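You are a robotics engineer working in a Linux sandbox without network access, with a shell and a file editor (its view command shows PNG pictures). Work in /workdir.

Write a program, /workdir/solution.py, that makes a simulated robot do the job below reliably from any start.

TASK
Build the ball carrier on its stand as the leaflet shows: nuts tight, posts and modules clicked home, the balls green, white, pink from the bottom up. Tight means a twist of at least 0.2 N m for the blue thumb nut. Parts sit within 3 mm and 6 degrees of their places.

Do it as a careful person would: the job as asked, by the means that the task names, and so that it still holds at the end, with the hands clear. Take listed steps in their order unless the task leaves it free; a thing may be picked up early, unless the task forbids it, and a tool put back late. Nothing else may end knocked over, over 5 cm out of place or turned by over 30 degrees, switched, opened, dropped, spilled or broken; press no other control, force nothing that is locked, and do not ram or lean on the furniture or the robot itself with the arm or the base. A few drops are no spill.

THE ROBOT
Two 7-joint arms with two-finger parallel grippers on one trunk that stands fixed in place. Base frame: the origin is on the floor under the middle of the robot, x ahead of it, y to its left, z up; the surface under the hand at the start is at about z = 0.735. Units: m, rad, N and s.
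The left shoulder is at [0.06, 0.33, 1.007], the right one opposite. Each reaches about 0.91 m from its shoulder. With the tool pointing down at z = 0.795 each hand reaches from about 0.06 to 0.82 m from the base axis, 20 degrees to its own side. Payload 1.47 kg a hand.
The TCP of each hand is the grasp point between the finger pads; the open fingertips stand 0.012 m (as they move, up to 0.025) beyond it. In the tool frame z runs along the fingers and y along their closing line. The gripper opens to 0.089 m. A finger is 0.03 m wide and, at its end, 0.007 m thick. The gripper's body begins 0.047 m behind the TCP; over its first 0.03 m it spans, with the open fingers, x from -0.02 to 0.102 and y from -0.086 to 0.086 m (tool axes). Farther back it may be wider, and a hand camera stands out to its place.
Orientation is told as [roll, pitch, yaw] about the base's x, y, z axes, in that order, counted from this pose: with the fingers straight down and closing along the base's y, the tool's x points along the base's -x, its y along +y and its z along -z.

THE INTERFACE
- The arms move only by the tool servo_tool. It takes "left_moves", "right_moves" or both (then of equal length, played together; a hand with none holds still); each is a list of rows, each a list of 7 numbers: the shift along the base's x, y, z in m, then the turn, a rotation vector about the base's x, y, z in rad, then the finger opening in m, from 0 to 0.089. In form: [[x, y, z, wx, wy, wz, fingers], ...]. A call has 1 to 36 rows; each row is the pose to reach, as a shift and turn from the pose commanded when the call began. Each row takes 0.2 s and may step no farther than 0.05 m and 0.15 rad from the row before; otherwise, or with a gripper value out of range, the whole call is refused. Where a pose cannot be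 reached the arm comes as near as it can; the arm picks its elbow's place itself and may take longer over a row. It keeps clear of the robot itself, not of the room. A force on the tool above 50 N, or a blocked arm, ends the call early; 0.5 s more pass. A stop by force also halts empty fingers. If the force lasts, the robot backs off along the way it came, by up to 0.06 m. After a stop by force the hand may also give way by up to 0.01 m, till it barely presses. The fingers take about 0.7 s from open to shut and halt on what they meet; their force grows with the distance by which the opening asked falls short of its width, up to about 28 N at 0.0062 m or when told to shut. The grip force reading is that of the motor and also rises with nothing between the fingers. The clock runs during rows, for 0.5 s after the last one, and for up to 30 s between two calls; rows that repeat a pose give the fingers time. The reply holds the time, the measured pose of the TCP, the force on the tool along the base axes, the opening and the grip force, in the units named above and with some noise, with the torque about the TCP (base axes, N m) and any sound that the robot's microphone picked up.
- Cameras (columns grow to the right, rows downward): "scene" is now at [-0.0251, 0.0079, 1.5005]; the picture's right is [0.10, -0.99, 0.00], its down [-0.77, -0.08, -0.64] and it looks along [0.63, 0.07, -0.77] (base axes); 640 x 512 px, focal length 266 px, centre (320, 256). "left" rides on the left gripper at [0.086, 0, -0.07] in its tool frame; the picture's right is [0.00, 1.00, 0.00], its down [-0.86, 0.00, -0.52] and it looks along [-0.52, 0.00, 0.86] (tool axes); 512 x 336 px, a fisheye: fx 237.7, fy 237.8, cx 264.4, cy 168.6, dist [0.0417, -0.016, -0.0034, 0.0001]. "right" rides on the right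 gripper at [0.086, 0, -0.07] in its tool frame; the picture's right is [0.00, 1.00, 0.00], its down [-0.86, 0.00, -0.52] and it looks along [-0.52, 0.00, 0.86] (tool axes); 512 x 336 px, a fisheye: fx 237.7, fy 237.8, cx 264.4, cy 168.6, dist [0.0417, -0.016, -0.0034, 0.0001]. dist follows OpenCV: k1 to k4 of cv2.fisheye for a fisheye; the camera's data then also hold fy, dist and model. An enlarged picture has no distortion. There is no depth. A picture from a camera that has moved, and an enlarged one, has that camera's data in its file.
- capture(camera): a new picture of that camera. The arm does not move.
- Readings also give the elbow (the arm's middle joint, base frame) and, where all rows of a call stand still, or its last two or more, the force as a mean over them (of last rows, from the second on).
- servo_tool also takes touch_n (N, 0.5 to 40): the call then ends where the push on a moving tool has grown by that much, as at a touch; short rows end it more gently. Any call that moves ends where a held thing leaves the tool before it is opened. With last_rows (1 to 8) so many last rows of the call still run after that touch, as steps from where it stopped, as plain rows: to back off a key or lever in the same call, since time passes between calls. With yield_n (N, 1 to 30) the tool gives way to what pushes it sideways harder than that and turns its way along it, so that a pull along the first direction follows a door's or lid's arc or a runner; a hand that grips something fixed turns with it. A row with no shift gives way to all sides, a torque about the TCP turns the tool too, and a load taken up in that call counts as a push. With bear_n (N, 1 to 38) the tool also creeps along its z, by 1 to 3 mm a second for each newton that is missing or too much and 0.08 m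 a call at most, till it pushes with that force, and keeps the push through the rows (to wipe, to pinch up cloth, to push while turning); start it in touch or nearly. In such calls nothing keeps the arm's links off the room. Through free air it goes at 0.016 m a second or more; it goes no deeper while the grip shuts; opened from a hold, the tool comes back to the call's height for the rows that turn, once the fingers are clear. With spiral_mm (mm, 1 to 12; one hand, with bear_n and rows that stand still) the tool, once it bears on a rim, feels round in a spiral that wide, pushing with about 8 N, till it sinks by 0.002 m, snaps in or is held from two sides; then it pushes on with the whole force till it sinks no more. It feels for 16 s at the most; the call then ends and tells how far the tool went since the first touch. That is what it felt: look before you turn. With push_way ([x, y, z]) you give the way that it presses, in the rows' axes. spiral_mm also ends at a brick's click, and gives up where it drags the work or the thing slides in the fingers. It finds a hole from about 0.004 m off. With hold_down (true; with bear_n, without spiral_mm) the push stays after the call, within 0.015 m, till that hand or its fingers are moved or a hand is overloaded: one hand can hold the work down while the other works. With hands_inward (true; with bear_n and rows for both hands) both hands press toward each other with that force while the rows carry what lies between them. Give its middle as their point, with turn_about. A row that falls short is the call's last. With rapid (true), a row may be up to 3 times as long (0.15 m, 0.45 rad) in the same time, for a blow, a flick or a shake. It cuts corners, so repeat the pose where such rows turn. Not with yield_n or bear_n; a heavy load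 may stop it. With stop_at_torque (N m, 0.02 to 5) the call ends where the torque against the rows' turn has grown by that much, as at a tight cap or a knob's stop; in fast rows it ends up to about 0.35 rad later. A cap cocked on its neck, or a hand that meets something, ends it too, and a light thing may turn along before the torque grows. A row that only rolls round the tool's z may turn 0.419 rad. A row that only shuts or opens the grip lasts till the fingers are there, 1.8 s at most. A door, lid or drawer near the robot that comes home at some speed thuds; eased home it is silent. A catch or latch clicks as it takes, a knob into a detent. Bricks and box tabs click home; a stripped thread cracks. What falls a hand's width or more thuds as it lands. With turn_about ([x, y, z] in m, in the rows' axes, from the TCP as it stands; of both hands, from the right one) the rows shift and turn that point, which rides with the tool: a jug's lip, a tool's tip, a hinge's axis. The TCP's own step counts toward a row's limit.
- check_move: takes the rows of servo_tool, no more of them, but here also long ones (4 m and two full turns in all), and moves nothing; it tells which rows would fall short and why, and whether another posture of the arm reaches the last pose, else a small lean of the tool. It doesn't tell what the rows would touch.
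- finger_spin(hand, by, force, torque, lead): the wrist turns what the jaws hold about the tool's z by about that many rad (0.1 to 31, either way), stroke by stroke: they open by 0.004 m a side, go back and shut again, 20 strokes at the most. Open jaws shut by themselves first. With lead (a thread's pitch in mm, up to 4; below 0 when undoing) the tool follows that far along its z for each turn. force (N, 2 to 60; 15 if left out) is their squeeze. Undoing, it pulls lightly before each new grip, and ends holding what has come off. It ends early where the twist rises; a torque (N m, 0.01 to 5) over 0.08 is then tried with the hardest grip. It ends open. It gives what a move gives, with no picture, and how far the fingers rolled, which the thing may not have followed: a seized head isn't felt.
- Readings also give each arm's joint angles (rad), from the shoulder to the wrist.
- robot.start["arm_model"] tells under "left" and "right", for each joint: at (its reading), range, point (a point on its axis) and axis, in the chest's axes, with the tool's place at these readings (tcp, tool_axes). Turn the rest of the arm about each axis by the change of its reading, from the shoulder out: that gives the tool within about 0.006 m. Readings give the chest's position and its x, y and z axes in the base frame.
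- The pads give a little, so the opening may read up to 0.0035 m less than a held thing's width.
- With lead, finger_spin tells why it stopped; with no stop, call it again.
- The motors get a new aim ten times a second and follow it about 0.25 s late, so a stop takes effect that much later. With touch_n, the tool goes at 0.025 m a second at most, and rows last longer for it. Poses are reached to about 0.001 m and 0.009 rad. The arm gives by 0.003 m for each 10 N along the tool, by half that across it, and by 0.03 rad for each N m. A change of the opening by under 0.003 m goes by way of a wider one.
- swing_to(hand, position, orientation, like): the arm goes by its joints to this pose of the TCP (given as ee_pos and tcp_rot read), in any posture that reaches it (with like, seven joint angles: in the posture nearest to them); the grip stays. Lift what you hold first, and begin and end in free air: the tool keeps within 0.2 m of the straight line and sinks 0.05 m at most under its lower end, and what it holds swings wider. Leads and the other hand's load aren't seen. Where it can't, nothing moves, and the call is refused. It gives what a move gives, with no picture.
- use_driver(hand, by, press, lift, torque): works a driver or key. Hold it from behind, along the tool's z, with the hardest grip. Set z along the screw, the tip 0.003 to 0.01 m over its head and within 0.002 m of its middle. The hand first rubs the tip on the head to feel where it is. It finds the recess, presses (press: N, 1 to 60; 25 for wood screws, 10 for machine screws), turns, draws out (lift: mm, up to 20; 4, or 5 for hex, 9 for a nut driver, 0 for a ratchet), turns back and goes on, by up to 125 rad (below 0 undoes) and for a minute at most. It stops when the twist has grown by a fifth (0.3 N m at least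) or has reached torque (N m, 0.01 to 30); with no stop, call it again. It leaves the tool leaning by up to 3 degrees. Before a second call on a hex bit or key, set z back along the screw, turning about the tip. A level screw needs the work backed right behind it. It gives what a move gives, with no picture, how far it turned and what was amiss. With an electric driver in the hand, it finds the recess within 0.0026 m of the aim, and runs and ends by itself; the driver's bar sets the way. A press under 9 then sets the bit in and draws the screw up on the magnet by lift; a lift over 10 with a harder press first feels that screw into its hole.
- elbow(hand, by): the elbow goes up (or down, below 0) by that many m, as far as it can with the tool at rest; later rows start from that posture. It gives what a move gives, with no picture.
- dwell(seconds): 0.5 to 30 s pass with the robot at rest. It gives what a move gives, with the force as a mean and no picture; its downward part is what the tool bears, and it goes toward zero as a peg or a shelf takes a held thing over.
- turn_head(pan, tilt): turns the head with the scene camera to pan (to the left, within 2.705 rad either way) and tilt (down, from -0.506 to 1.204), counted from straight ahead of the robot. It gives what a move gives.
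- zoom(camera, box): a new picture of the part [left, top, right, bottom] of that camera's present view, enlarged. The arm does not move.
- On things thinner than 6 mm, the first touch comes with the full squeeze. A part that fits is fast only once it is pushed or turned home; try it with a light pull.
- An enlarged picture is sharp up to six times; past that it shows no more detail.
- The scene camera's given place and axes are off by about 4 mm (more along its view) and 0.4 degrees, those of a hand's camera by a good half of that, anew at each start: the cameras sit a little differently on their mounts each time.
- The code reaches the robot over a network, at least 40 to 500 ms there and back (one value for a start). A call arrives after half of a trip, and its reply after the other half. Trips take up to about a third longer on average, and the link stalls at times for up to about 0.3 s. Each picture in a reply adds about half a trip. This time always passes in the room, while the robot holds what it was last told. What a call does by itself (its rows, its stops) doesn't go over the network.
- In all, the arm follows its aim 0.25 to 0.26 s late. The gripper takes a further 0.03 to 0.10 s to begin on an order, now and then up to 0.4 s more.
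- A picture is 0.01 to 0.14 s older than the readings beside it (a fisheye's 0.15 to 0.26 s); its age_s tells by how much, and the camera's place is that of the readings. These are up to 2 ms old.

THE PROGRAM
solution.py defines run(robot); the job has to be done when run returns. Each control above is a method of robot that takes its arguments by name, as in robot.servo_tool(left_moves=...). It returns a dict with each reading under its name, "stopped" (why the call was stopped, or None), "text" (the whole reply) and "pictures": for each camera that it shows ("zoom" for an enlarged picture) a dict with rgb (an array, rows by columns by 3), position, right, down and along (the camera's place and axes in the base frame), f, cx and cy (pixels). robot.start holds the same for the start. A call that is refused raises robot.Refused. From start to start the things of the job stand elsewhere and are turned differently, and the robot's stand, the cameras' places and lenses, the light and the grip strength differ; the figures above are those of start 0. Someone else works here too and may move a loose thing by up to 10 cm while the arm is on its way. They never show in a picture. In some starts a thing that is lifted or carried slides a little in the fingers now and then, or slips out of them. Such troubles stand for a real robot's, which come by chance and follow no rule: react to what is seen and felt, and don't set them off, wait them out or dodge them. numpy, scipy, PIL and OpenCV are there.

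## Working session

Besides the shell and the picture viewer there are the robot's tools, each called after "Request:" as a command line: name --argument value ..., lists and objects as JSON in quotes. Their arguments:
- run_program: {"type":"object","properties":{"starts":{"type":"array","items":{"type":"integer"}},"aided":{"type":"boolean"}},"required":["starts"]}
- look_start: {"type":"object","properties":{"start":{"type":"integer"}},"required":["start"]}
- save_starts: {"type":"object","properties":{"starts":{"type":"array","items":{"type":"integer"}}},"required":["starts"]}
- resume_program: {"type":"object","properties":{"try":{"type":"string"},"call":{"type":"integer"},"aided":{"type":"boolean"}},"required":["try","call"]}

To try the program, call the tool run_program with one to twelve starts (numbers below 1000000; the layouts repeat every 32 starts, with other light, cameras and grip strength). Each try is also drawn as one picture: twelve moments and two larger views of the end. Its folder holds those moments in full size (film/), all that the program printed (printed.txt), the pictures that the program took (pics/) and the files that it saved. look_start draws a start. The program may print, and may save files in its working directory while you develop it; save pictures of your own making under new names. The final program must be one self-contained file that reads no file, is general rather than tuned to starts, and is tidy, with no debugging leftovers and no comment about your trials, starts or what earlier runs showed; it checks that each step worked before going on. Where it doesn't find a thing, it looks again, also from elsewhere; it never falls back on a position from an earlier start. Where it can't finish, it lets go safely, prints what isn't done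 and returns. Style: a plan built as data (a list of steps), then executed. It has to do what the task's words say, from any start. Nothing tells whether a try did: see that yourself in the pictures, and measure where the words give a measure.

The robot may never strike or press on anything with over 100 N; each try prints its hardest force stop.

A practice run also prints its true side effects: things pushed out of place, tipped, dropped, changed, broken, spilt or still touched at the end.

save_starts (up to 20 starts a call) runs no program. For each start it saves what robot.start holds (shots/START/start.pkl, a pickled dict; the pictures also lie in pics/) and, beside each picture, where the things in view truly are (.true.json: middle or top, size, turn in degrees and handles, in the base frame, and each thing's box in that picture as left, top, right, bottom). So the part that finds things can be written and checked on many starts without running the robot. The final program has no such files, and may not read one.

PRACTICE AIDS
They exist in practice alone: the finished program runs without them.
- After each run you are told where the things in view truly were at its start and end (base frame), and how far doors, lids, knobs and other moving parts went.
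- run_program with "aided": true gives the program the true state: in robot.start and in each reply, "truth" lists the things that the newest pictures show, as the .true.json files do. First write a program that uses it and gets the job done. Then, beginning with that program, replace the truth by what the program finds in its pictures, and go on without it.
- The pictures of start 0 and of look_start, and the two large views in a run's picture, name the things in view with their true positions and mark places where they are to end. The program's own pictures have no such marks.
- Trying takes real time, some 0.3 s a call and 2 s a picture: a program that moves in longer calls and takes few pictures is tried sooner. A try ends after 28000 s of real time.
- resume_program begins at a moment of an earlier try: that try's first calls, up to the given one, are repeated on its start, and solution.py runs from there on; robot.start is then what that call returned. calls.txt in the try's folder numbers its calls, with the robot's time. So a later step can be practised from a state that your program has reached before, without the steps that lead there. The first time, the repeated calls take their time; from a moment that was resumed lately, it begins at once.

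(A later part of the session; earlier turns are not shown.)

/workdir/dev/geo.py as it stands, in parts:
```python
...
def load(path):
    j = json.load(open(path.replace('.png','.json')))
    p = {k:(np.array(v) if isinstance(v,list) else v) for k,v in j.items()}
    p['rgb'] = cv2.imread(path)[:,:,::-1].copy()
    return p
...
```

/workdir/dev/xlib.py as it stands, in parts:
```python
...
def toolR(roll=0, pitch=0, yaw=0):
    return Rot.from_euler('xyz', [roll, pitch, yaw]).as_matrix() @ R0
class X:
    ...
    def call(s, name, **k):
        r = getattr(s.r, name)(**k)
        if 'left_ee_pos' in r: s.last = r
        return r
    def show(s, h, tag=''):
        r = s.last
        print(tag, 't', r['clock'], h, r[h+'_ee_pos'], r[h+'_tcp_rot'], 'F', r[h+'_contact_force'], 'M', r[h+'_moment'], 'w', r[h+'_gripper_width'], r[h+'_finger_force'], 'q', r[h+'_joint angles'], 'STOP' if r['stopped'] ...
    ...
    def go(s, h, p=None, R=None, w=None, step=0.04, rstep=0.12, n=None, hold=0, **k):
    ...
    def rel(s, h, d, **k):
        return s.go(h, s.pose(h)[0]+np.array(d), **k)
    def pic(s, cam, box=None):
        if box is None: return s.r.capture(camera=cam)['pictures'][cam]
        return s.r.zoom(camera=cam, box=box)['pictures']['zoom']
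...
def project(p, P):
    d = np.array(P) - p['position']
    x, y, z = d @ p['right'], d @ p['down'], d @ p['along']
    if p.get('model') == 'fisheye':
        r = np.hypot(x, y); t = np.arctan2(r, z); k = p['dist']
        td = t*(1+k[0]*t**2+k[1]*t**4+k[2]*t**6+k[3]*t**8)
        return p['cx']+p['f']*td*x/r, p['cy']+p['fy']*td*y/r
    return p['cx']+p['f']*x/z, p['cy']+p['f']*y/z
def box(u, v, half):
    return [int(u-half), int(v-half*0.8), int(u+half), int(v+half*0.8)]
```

View /tmp/m1.png

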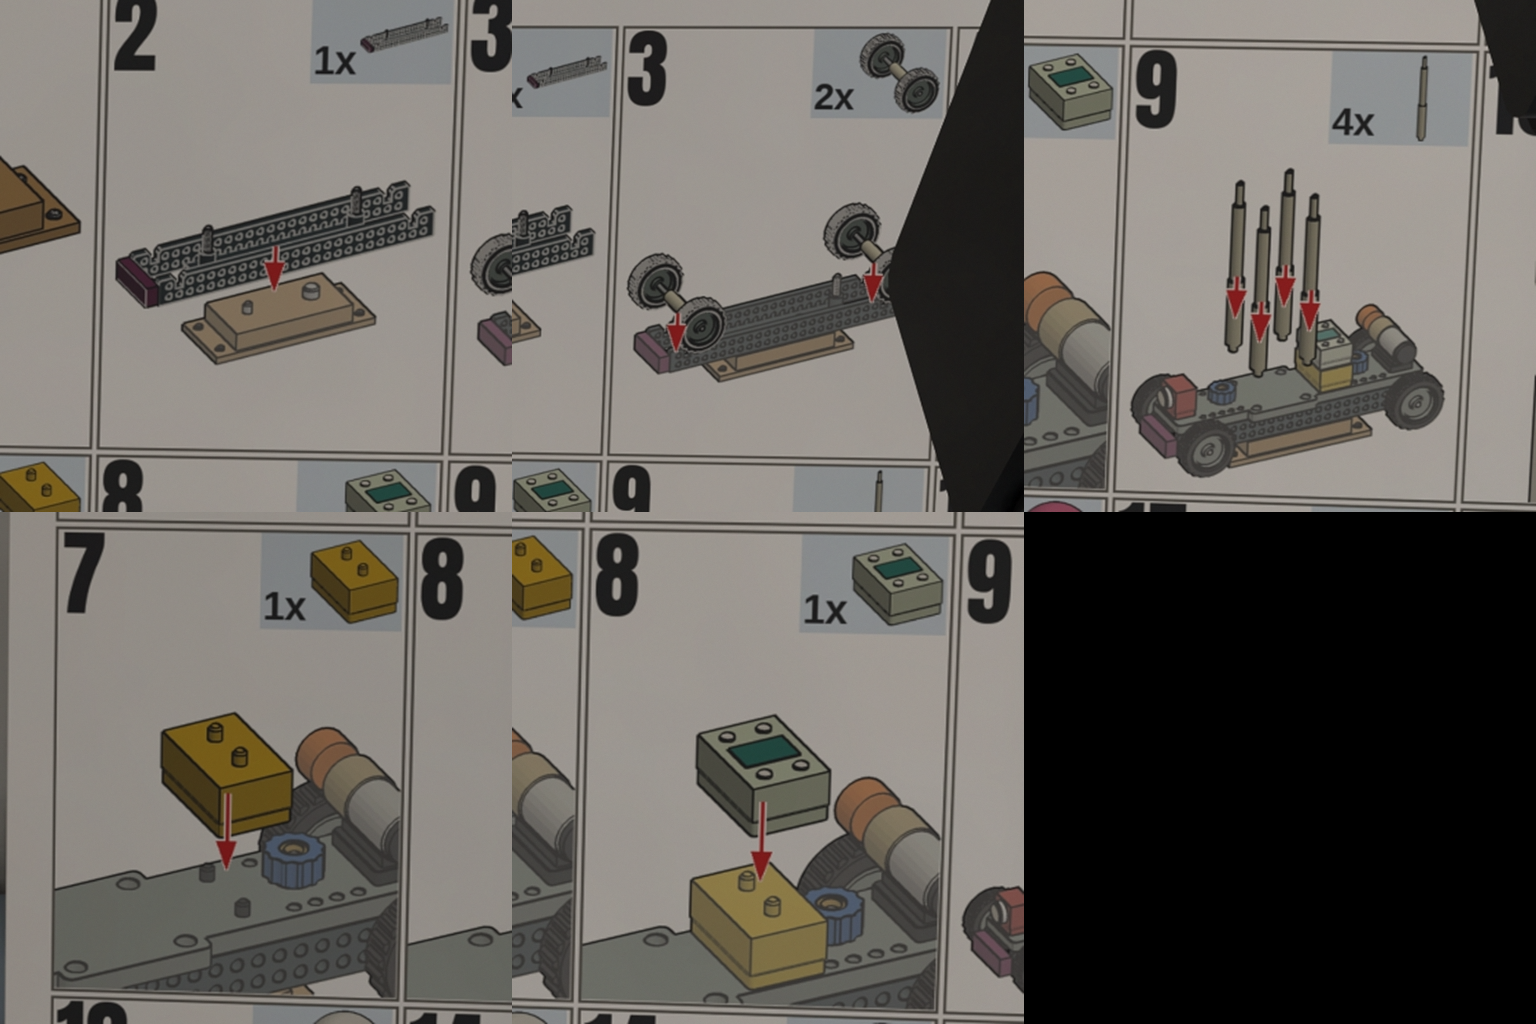

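View /tmp/m2.png

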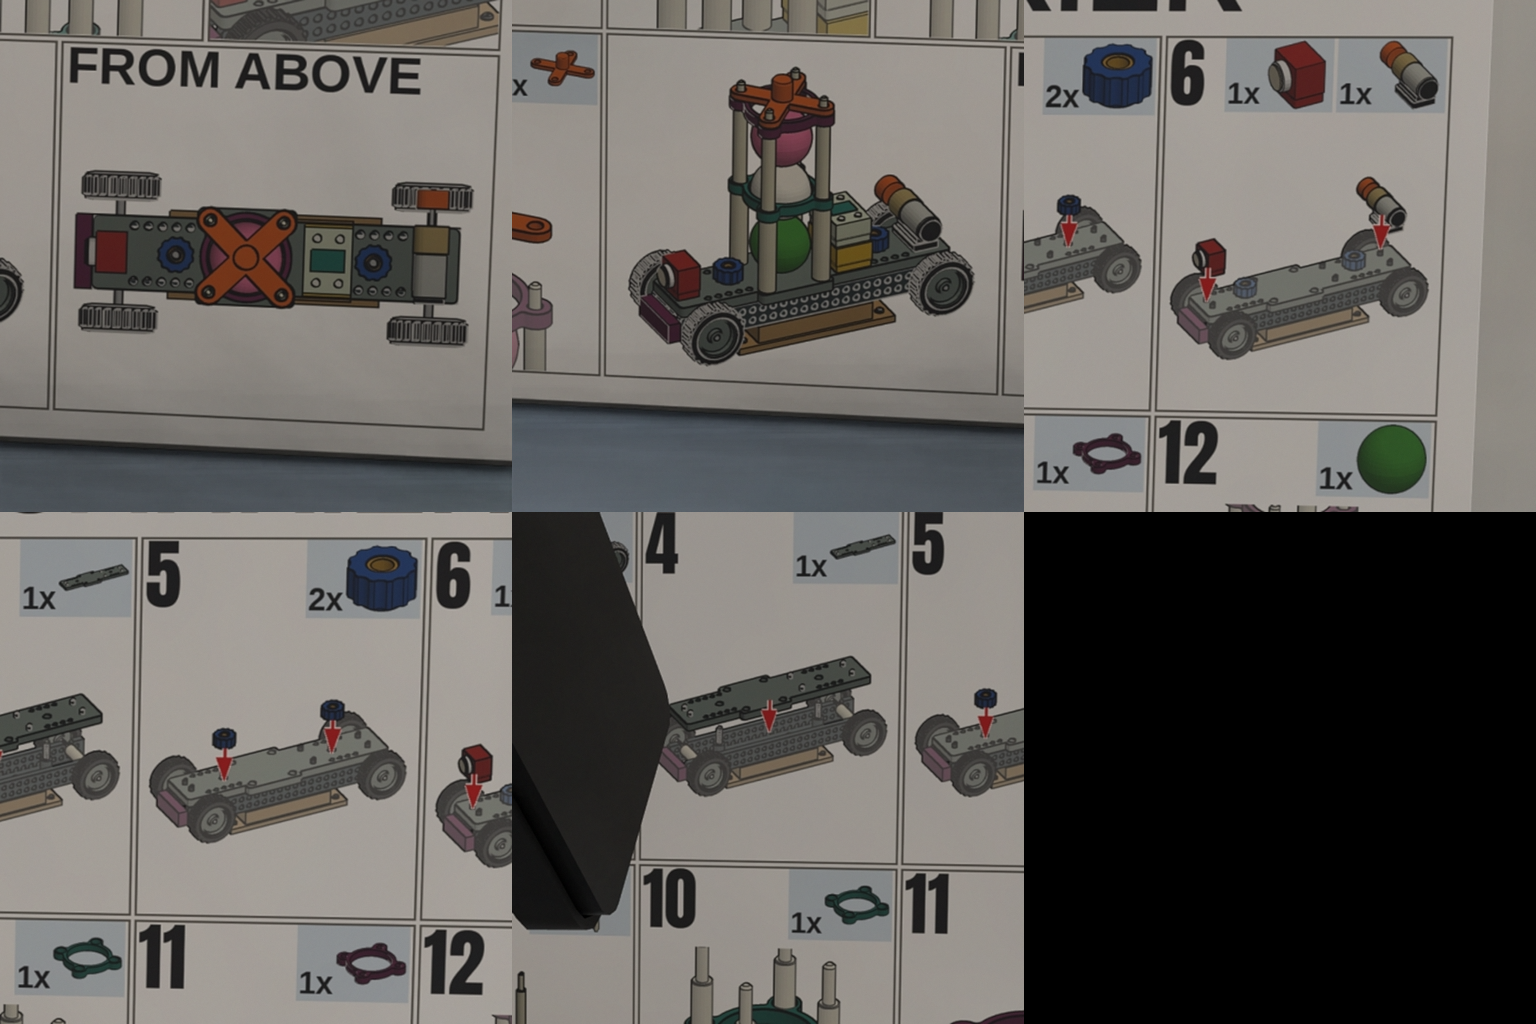

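View /tmp/m3.png

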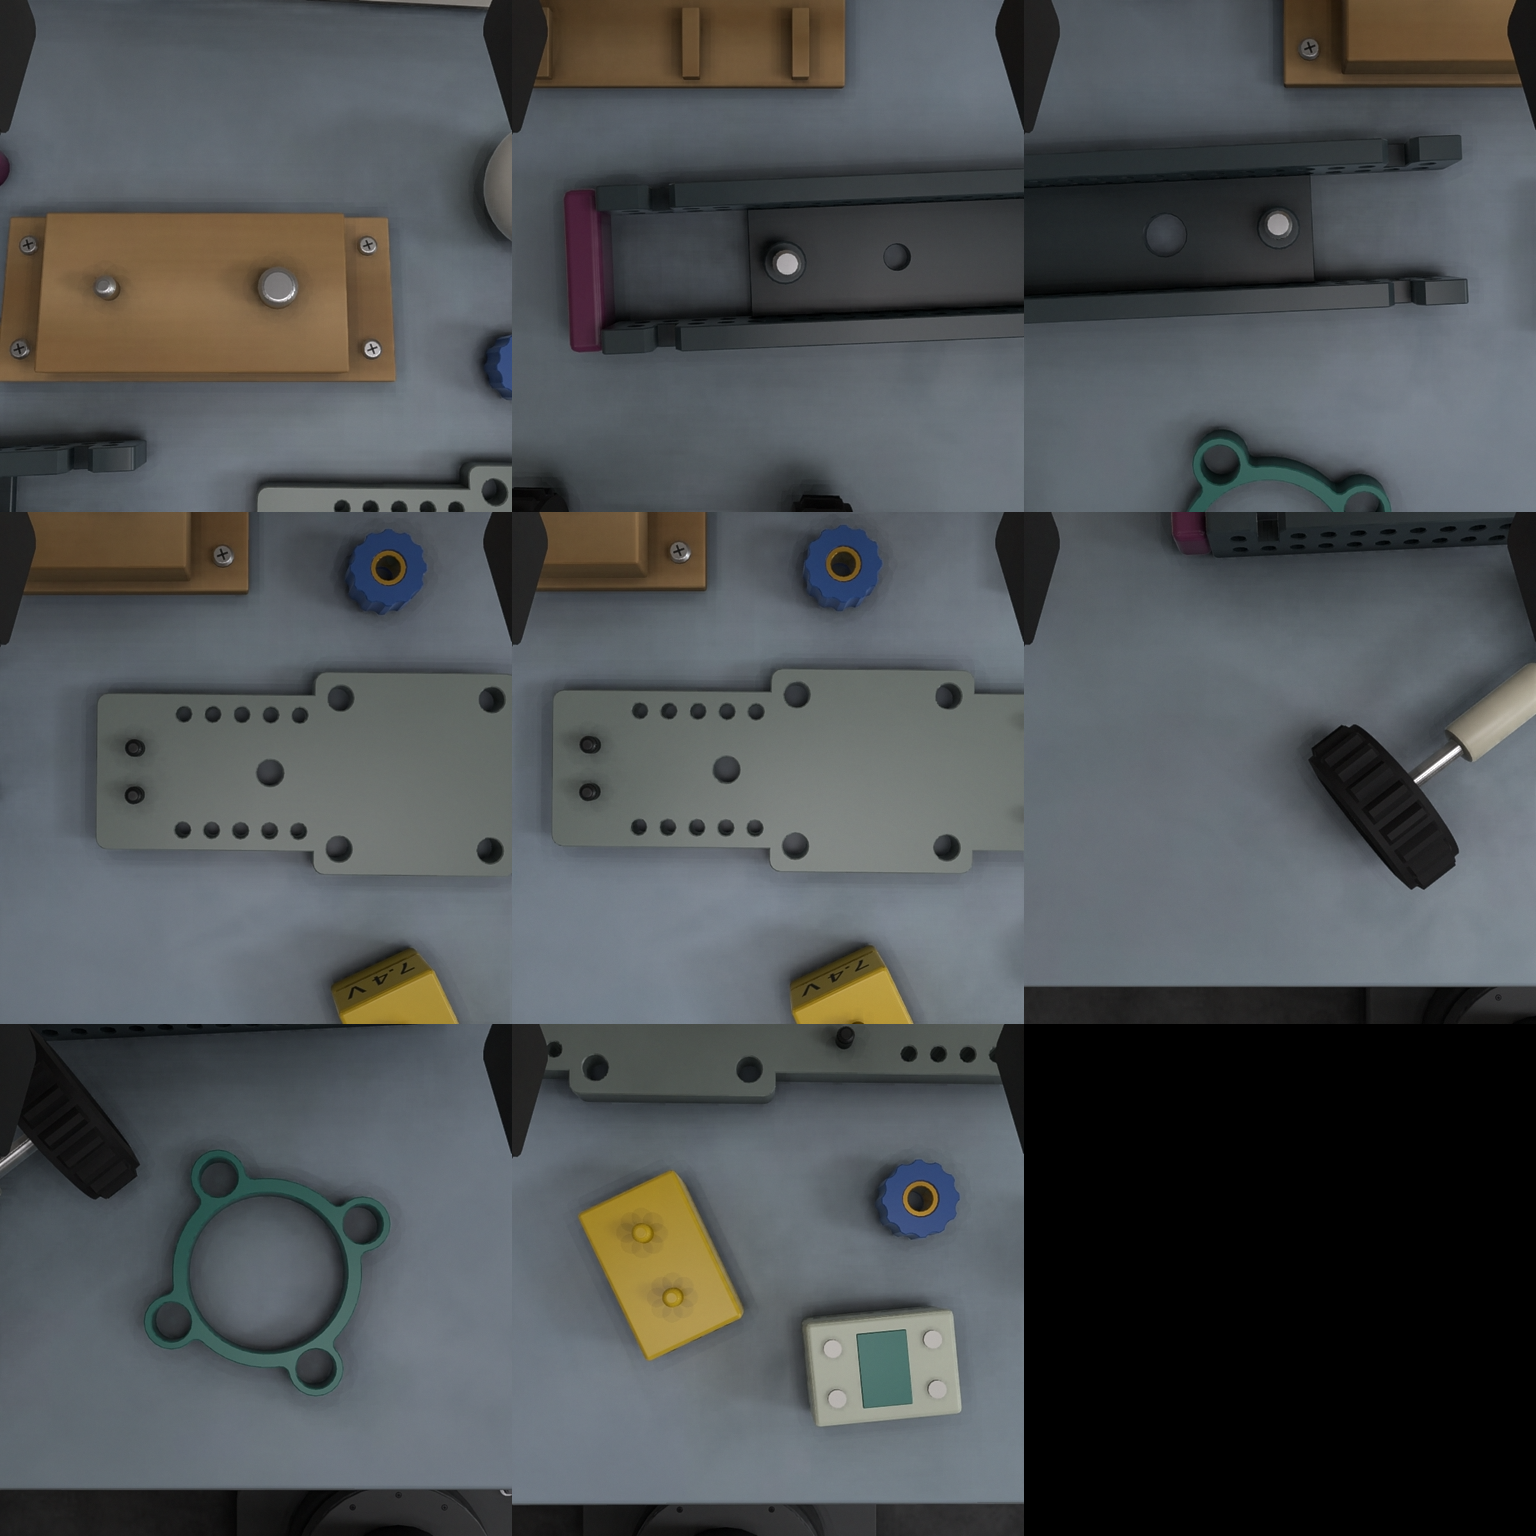

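```bash
cd /workdir; python - <<'EOF'
import sys; sys.path.insert(0,'dev')
import pickle, numpy as np, cv2
from xlib import project
def ortho(p,z=0.745,x0=0.2,x1=0.95,y0=-0.55,y1=0.7,res=0.0025):
    xs=np.arange(x1,x0,-res); ys=np.arange(y1,y0,-res)
    X,Y=np.meshgrid(xs,ys,indexing='ij')
    P=np.stack([X,Y,np.full_like(X,z)],-1)
    u,v=project(p,P)
    return cv2.remap(p['rgb'],u.astype('f'),v.astype('f'),cv2.INTER_LINEAR)[:,:,::-1].copy()
ims=[]
for s in range(20):
    st=pickle.load(open(f'shots/{s}/start.pkl','rb'))
    a=ortho(st['pictures']['left']); b=ortho(st['pictures']['right'])
    a[:,280:]=b[:,280:]
    cv2.putText(a,str(s),(5,20),0,0.7,(0,255,255),2)
    ims.append(a)
    print(s, st['left_ee_pos'], st['right_ee_pos'], st['chest position'], st['chest axes'][0], st['left_joint angles'], st['right_joint angles'])
cv2.imwrite('/tmp/m1.png',np.vstack([np.hstack(ims[i:i+4]) for i in range(0,20,4)]))
EOF
```

```text
0 [0.4307, 0.1688, 1.0373] [0.4361, -0.1547, 1.0365] [-0.0002, -0.0, 1.0069] [1.0, 0.0004, 0.0] [0.691, -0.262, -0.248, 2.101, -0.066, 1.295, -2.674] [1.45, -0.363, -0.873, 2.061, -0.284, 1.33, -2.461]
1 [0.4082, 0.218, 1.0906] [0.4519, -0.0994, 1.0481] [-0.0, 0.0001, 1.0071] [1.0, 0.0, 0.0] [1.061, -0.471, -0.574, 2.053, -0.25, 1.496, -2.583] [0.531, -0.084, 0.002, 1.901, 0.0, 1.325, -2.609]
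2 [0.4734, 0.2472, 1.0094] [0.4319, -0.1662, 1.0071] [0.0, -0.0, 1.0069] [1.0, 0.0004, 0.0] [1.539, -0.525, -1.121, 2.091, -0.485, 1.326, -2.536] [1.445, -0.403, -0.895, 2.161, -0.328, 1.257, -2.447]
3 [0.4571, 0.0729, 1.0319] [0.3951, -0.2411, 1.0652] [-0.0002, 0.0002, 1.007] [1.0, 0.0004, 0.0] [0.44, -0.021, 0.134, 1.878, 0.003, 1.283, -2.567] [1.309, -0.691, -0.745, 2.164, -0.447, 1.527, -2.431]
4 [0.4028, 0.2282, 1.0801] [0.4437, -0.1309, 1.0416] [0.0003, 0.0001, 1.0068] [1.0, 0.0, 0.0] [0.634, -0.428, -0.271, 2.114, -0.112, 1.442, -2.742] [0.963, -0.178, -0.447, 1.997, -0.079, 1.306, -2.597]
5 [0.4464, 0.1214, 1.0486] [0.4524, -0.2834, 1.0068] [-0.0001, 0.0, 1.0071] [1.0, 0.0004, 0.0] [0.794, -0.141, -0.279, 1.955, -0.04, 1.323, -2.613] [1.33, -0.579, -0.995, 2.182, -0.492, 1.333, -2.595]
6 [0.4442, 0.1292, 1.0435] [0.4133, -0.2082, 1.0823] [0.0001, 0.0, 1.007] [1.0, 0.0004, 0.0] [1.016, -0.176, -0.49, 1.988, -0.086, 1.312, -2.588] [1.389, -0.565, -0.785, 2.046, -0.389, 1.52, -2.433]
7 [0.3868, 0.0608, 1.0711] [0.3813, -0.2623, 1.08] [0.0001, 0.0001, 1.0071] [1.0, 0.0004, 0.0] [0.625, -0.188, 0.058, 1.944, 0.01, 1.386, -2.461] [1.295, -0.775, -0.716, 2.162, -0.476, 1.611, -2.423]
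8 [0.4004, 0.232, 1.0766] [0.4528, -0.0955, 1.0331] [-0.0001, -0.0002, 1.0071] [1.0, 0.0004, 0.0] [0.846, -0.476, -0.436, 2.131, -0.197, 1.45, -2.665] [0.559, -0.075, -0.019, 1.934, -0.003, 1.279, -2.601]
9 [0.4304, 0.1705, 1.0378] [0.3796, -0.0963, 1.0835] [0.0001, -0.0001, 1.007] [1.0, 0.0004, 0.0] [0.689, -0.265, -0.25, 2.103, -0.068, 1.295, -2.674] [0.867, -0.286, -0.201, 1.995, -0.056, 1.428, -2.459]
10 [0.4246, 0.1841, 1.0747] [0.4406, -0.1418, 0.9861] [0.0, 0.0001, 1.007] [1.0, 0.0004, 0.0] [0.675, -0.302, -0.25, 2.032, -0.075, 1.405, -2.691] [1.346, -0.244, -0.82, 2.157, -0.194, 1.161, -2.524]
11 [0.4421, 0.1364, 1.0578] [0.4329, -0.2845, 1.0306] [-0.0001, 0.0, 1.0068] [1.0, 0.0004, 0.0] [0.927, -0.19, -0.415, 1.965, -0.079, 1.351, -2.606] [1.136, -0.553, -0.812, 2.189, -0.4, 1.372, -2.653]
12 [0.4468, 0.1204, 1.007] [0.4436, -0.2242, 1.0309] [-0.0002, -0.0, 1.007] [1.0, 0.0004, 0.0] [0.829, -0.129, -0.314, 2.059, -0.042, 1.206, -2.609] [1.382, -0.499, -0.913, 2.121, -0.398, 1.36, -2.52]
13 [0.4631, 0.2662, 1.0043] [0.4773, -0.1191, 1.0558] [-0.0, 0.0001, 1.007] [1.0, 0.0004, 0.0] [1.466, -0.586, -1.075, 2.143, -0.525, 1.337, -2.536] [0.391, -0.042, 0.075, 1.834, 0.003, 1.349, -2.676]
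14 [0.3936, 0.243, 1.0765] [0.382, -0.0854, 1.0729] [0.0, -0.0, 1.007] [1.0, 0.0004, 0.0] [1.297, -0.682, -0.728, 2.136, -0.435, 1.553, -2.44] [0.801, -0.255, -0.131, 2.0, -0.033, 1.395, -2.463]
15 [0.4907, 0.1825, 0.9813] [0.4329, -0.1635, 1.0178] [-0.0001, -0.0001, 1.0068] [1.0, 0.0004, 0.0] [0.297, -0.056, 0.033, 2.061, 0.002, 1.134, -2.812] [1.447, -0.396, -0.885, 2.128, -0.316, 1.286, -2.449]
16 [0.4087, 0.2174, 1.0378] [0.4471, -0.1191, 1.036] [-0.0001, -0.0001, 1.0071] [1.0, 0.0, 0.0] [0.654, -0.4, -0.286, 2.213, -0.113, 1.316, -2.723] [0.745, -0.133, -0.23, 1.984, -0.031, 1.288, -2.616]
17 [0.3871, 0.254, 1.0905] [0.4502, -0.1082, 1.0238] [-0.0001, -0.0001, 1.0069] [1.0, 0.0, 0.0] [1.04, -0.607, -0.572, 2.128, -0.314, 1.545, -2.581] [0.525, -0.099, -0.007, 1.988, 0.0, 1.253, -2.623]
18 [0.5072, 0.2101, 0.9825] [0.4542, -0.6634, 1.0653] [-0.0, -0.0001, 1.0071] [1.0, 0.0, 0.0] [-1.285, 0.429, 1.723, 2.011, -0.452, 1.234, -2.527] [-0.635, 0.129, -0.073, 1.604, 0.009, 1.408, 2.433]
19 [0.4317, 0.1671, 1.0515] [0.3881, -0.252, 1.0797] [-0.0, 0.0002, 1.0069] [1.0, 0.0004, 0.0] [0.695, -0.257, -0.246, 2.058, -0.065, 1.335, -2.67] [1.307, -0.731, -0.726, 2.143, -0.461, 1.587, -2.426]
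```

View /tmp/m1.png

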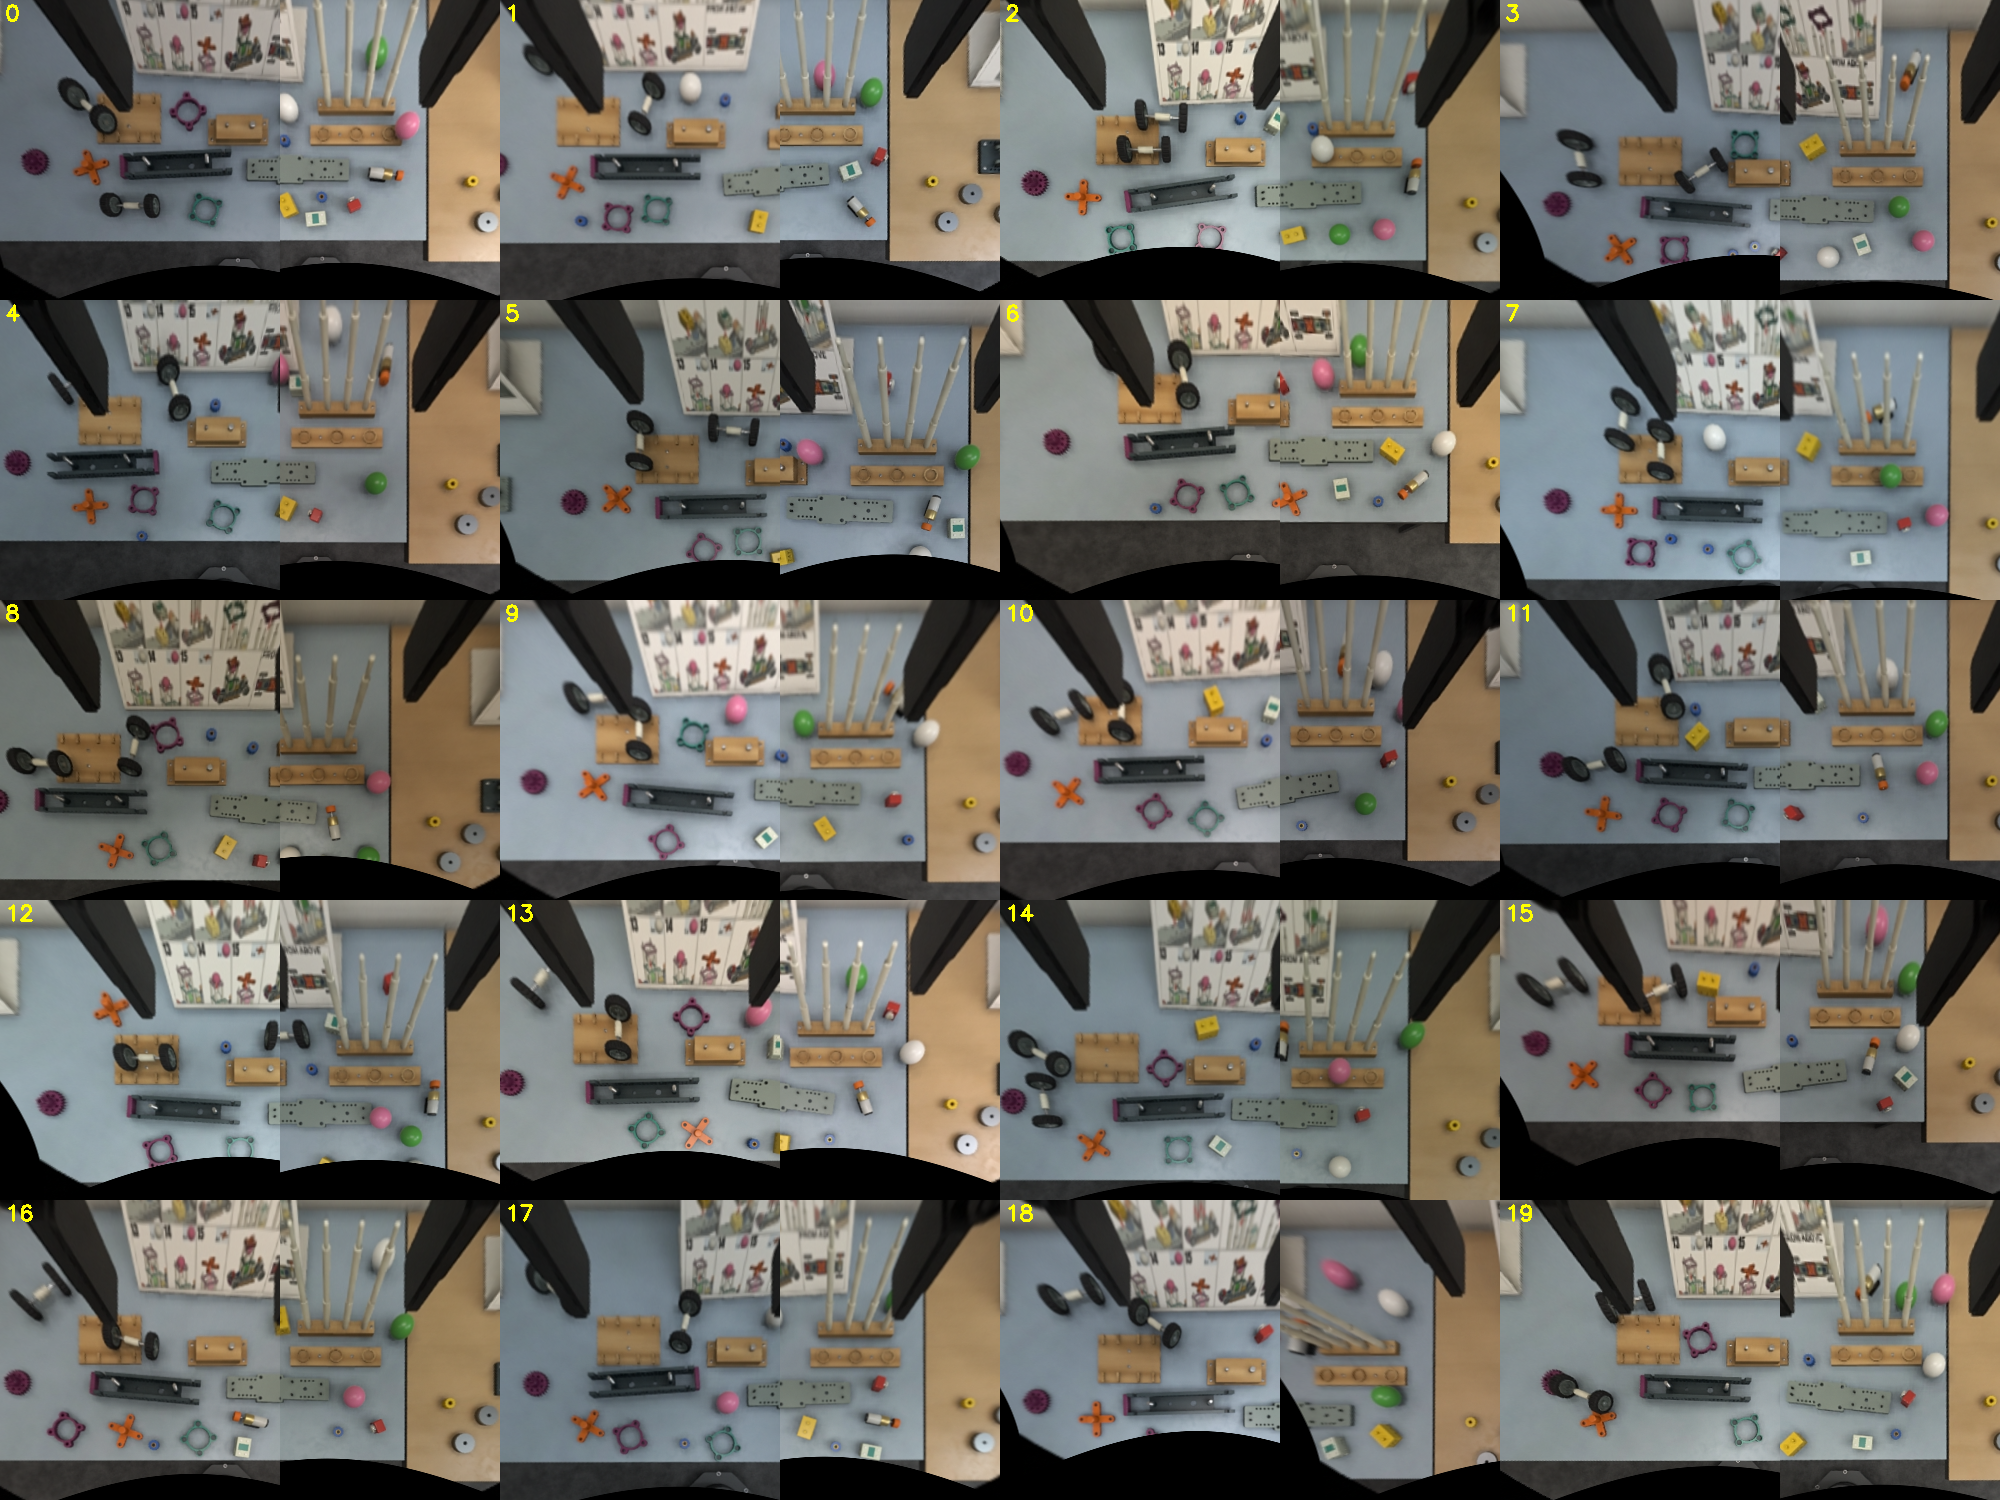

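```bash
cd /workdir; cat > dev/e1.py <<'EOF'
def run(robot):
    x = X(robot)
    # gripper seen from the other hand
    x.go('left', [0.45,0.15,0.95], toolR(0,0,0))
    R = Rot.from_euler('z', np.pi/2).as_matrix() @ toolR(0,-(np.pi/2-0.545),0)
    Rr = toolR(1.2,0,0)
    x.go('right', [0.40,-0.15,1.0], Rr)
    x.pic('right'); 
    x.go('left', R=toolR(0,0,np.pi/2))
    for w in (0.089,0.05,0.012):
        x.go('left', w=w, hold=4)
        p = x.pic('right'); u,v = project(p,[0.45,0.15,1.03])
        x.pic('right', box(u,v,120))
    x.go('left', R=toolR(0,0,0))
    x.pic('right', box(u,v,120))
    x.go('right', [0.35,-0.35,1.05], toolR())
    # table touch
    for w in (0.089,0.07,0.054,0.034,0.026,0.014,0.0):
        x.go('left', [0.42,0.09,0.775], toolR(0,0,np.pi/2), w=w, hold=3)
        x.rel('left', [0,0,-0.04], n=20, touch_n=2)
        x.call('dwell', seconds=0.5); x.show('left','dw')
    x.go('left', [0.5,0.1,0.85], toolR(0,0,np.pi/2))
    for i in range(3):
        x.call('dwell', seconds=0.5); x.show('left','dw')
    for d in ([0.0003,0,0],)*4+([-0.0003,0,0],)*4+([0,0.0003,0],)*4+([0,-0.0003,0],)*4:
        x.call('servo_tool', left_moves=[[*d,0,0,0,0.0]]); x.show('left',str(d))
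    for d in ([0,0,0.003],)*3+([0.003,0,0],)*3:
        x.call('servo_tool', left_moves=[[0,0,0,*d,0.0]]); x.show('left',str(d))
    print(robot.check_move(left_moves=[[0.1,0,0,0,0,0,0.05],[0.4,0,0,0,0,0,0.05]]))
    print(robot.check_move(left_moves=[[0.0,0,0,0,0,-3,0.05]]))
    print(robot.check_move(left_moves=[[0.0,0,0,0,0,1,0.05]]))
EOF
cat dev/xlib.py dev/e1.py > solution.py
```

```text
(no output)
```

Request:
run_program --starts '[0]'

```text
start 0: the program ran to its end; ended at 99 s after 66 calls; force stops 0; side effects: none; picture: runs/006_start0/film.png
truly, at the start (base frame, m): cart chassis middle [0.537, 0.263, 0.758], turned -87.0 degrees; wheelset middle [0.432, 0.363, 0.763], turned -1.0 degrees; wheelset middle [0.661, 0.462, 0.765], turned -41.0 degrees; cart deck middle [0.526, -0.042, 0.743], turned -91.0 degrees; teal rack frame middle [0.427, 0.191, 0.74], turned -108.0 degrees; purple rack frame middle [0.673, 0.235, 0.74], turned 140.0 degrees; green cargo ball middle [0.791, -0.236, 0.761], turned -53.0 degrees; white cargo ball middle [0.661, -0.023, 0.761], turned 99.0 degrees; pink cargo ball middle [0.613, -0.305, 0.769], turned 81.0 degrees; rack cross middle [0.534, 0.48, 0.747], turned 64.0 degrees; blue thumb nut middle [0.456, -0.105, 0.742], turned 48.0 degrees; blue thumb nut middle [0.596, -0.012, 0.742], turned 75.0 degrees; drive motor middle [0.508, -0.258, 0.752], turned 173.0 degrees; battery block middle [0.434, -0.02, 0.75], turned 115.0 degrees; receiver block middle [0.401, -0.091, 0.746], turned -175.0 degrees; headlamp middle [0.436, -0.182, 0.75], turned -156.0 degrees
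truly, at the end (base frame, m): cart chassis middle [0.537, 0.263, 0.758], turned -87.0 degrees; wheelset middle [0.432, 0.363, 0.763], turned -1.0 degrees; wheelset middle [0.661, 0.462, 0.765], turned -41.0 degrees; cart deck middle [0.526, -0.042, 0.743], turned -91.0 degrees; teal rack frame middle [0.427, 0.191, 0.74], turned -108.0 degrees; purple rack frame middle [0.673, 0.235, 0.74], turned 140.0 degrees; green cargo ball middle [0.791, -0.236, 0.761], turned -53.0 degrees; white cargo ball middle [0.661, -0.023, 0.761], turned 99.0 degrees; pink cargo ball middle [0.613, -0.305, 0.769], turned 81.0 degrees; rack cross middle [0.534, 0.48, 0.747], turned 64.0 degrees; blue thumb nut middle [0.456, -0.105, 0.742], turned 48.0 degrees; blue thumb nut middle [0.596, -0.012, 0.742], turned 75.0 degrees; drive motor middle [0.508, -0.258, 0.752], turned 173.0 degrees; battery block middle [0.434, -0.02, 0.75], turned 115.0 degrees; receiver block middle [0.401, -0.091, 0.746], turned -175.0 degrees; headlamp middle [0.436, -0.182, 0.75], turned -156.0 degrees
 22.5 q [0.653, 0.246, -0.182, 2.1, 0.061, 0.801, -1.138]  
[0, -0.0003, 0] t 89.2 left [0.5012, 0.1008, 0.8493] [0.0, 0.0, 1.569] F [0.1, 0.4, 0.0] M [0.01, -0.02, 0.0] w 0.0002 23.2 q [0.653, 0.246, -0.182, 2.1, 0.061, 0.801, -1.138]  
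[0, -0.0003, 0] t 90.3 left [0.5011, 0.1, 0.8492] [0.0, 0.0, 1.569] F [-0.4, -0.6, 0.3] M [-0.02, -0.02, -0.01] w 0.0002 22.8 q [0.654, 0.248, -0.18, 2.096, 0.061, 0.801, -1.136]  
[0, -0.0003, 0] t 91.4 left [0.5012, 0.1001, 0.8492] [0.0, 0.0, 1.569] F [0.7, -0.4, 0.5] M [-0.01, -0.01, 0.01] w 0.0002 22.7 q [0.654, 0.248, -0.18, 2.098, 0.061, 0.801, -1.136]  
[0, 0, 0.003] t 92.4 left [0.5011, 0.1001, 0.8492] [0.0, 0.0, 1.578] F [-0.3, 0.1, 0.4] M [0.0, 0.01, -0.04] w 0.0002 22.9 q [0.654, 0.248, -0.182, 2.098, 0.063, 0.801, -1.127]  
[0, 0, 0.003] t 93.4 left [0.5011, 0.1001, 0.8492] [0.0, 0.0, 1.578] F [0.4, 0.8, 0.2] M [0.02, 0.01, -0.02] w 0.0002 22.8 q [0.654, 0.248, -0.182, 2.098, 0.063, 0.801, -1.127]  
[0, 0, 0.003] t 94.4 left [0.5012, 0.1001, 0.8492] [0.0, 0.0, 1.578] F [0.5, 0.5, 0.7] M [0.0, -0.02, 0.0] w 0.0002 22.5 q [0.654, 0.248, -0.182, 2.098, 0.063, 0.801, -1.127]  
[0.003, 0, 0] t 95.4 left [0.5013, 0.0994, 0.8496] [0.0, -0.005, 1.585] F [0.5, 0.1, -0.7] M [0.02, -0.01, 0.01] w 0.0002 22.5 q [0.66, 0.25, -0.183, 2.091, 0.056, 0.806, -1.114]  
[0.003, 0, 0] t 96.4 left [0.5012, 0.1004, 0.8482] [0.0, -0.005, 1.585] F [-0.9, 0.1, 0.5] M [-0.01, -0.01, 0.01] w 0.0002 22.8 q [0.656, 0.251, -0.182, 2.096, 0.058, 0.803, -1.115]  
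[0.003, 0, 0] t 97.4 left [0.5013, 0.1002, 0.8484] [0.0, -0.005, 1.585] F [-0.2, 0.4, -0.4] M [0.0, 0.0, 0.01] w 0.0002 22.8 q [0.656, 0.251, -0.182, 2.094, 0.058, 0.803, -1.115]  
{'stopped': None, 'text': 'left hand would fall short: row 2 (row 2: the arm is stretched; short by 0.161 m and 0.0 rad; no clear posture reaches the last pose from here)', 'left hand would fall short': 'row 2 (row 2: the arm is stretched; short by 0.161 m and 0.0 rad; no clear posture reaches the last pose from here)', 'pictures': {}}
{'stopped': None, 'text': 'left hand would fall short: row 1 (row 1: joint 7 at its end (1 is at the shoulder); short by 0.001 m and 0.192 rad; another posture of the arm reaches the last pose)', 'left hand would fall short': 'row 1 (row 1: joint 7 at its end (1 is at the shoulder); short by 0.001 m and 0.192 rad; another posture of the arm reaches the last pose)', 'pictures': {}}
{'stopped': None, 'text': 'every row is in reach', 'every row is in reach': '', 'pictures': {}}
```

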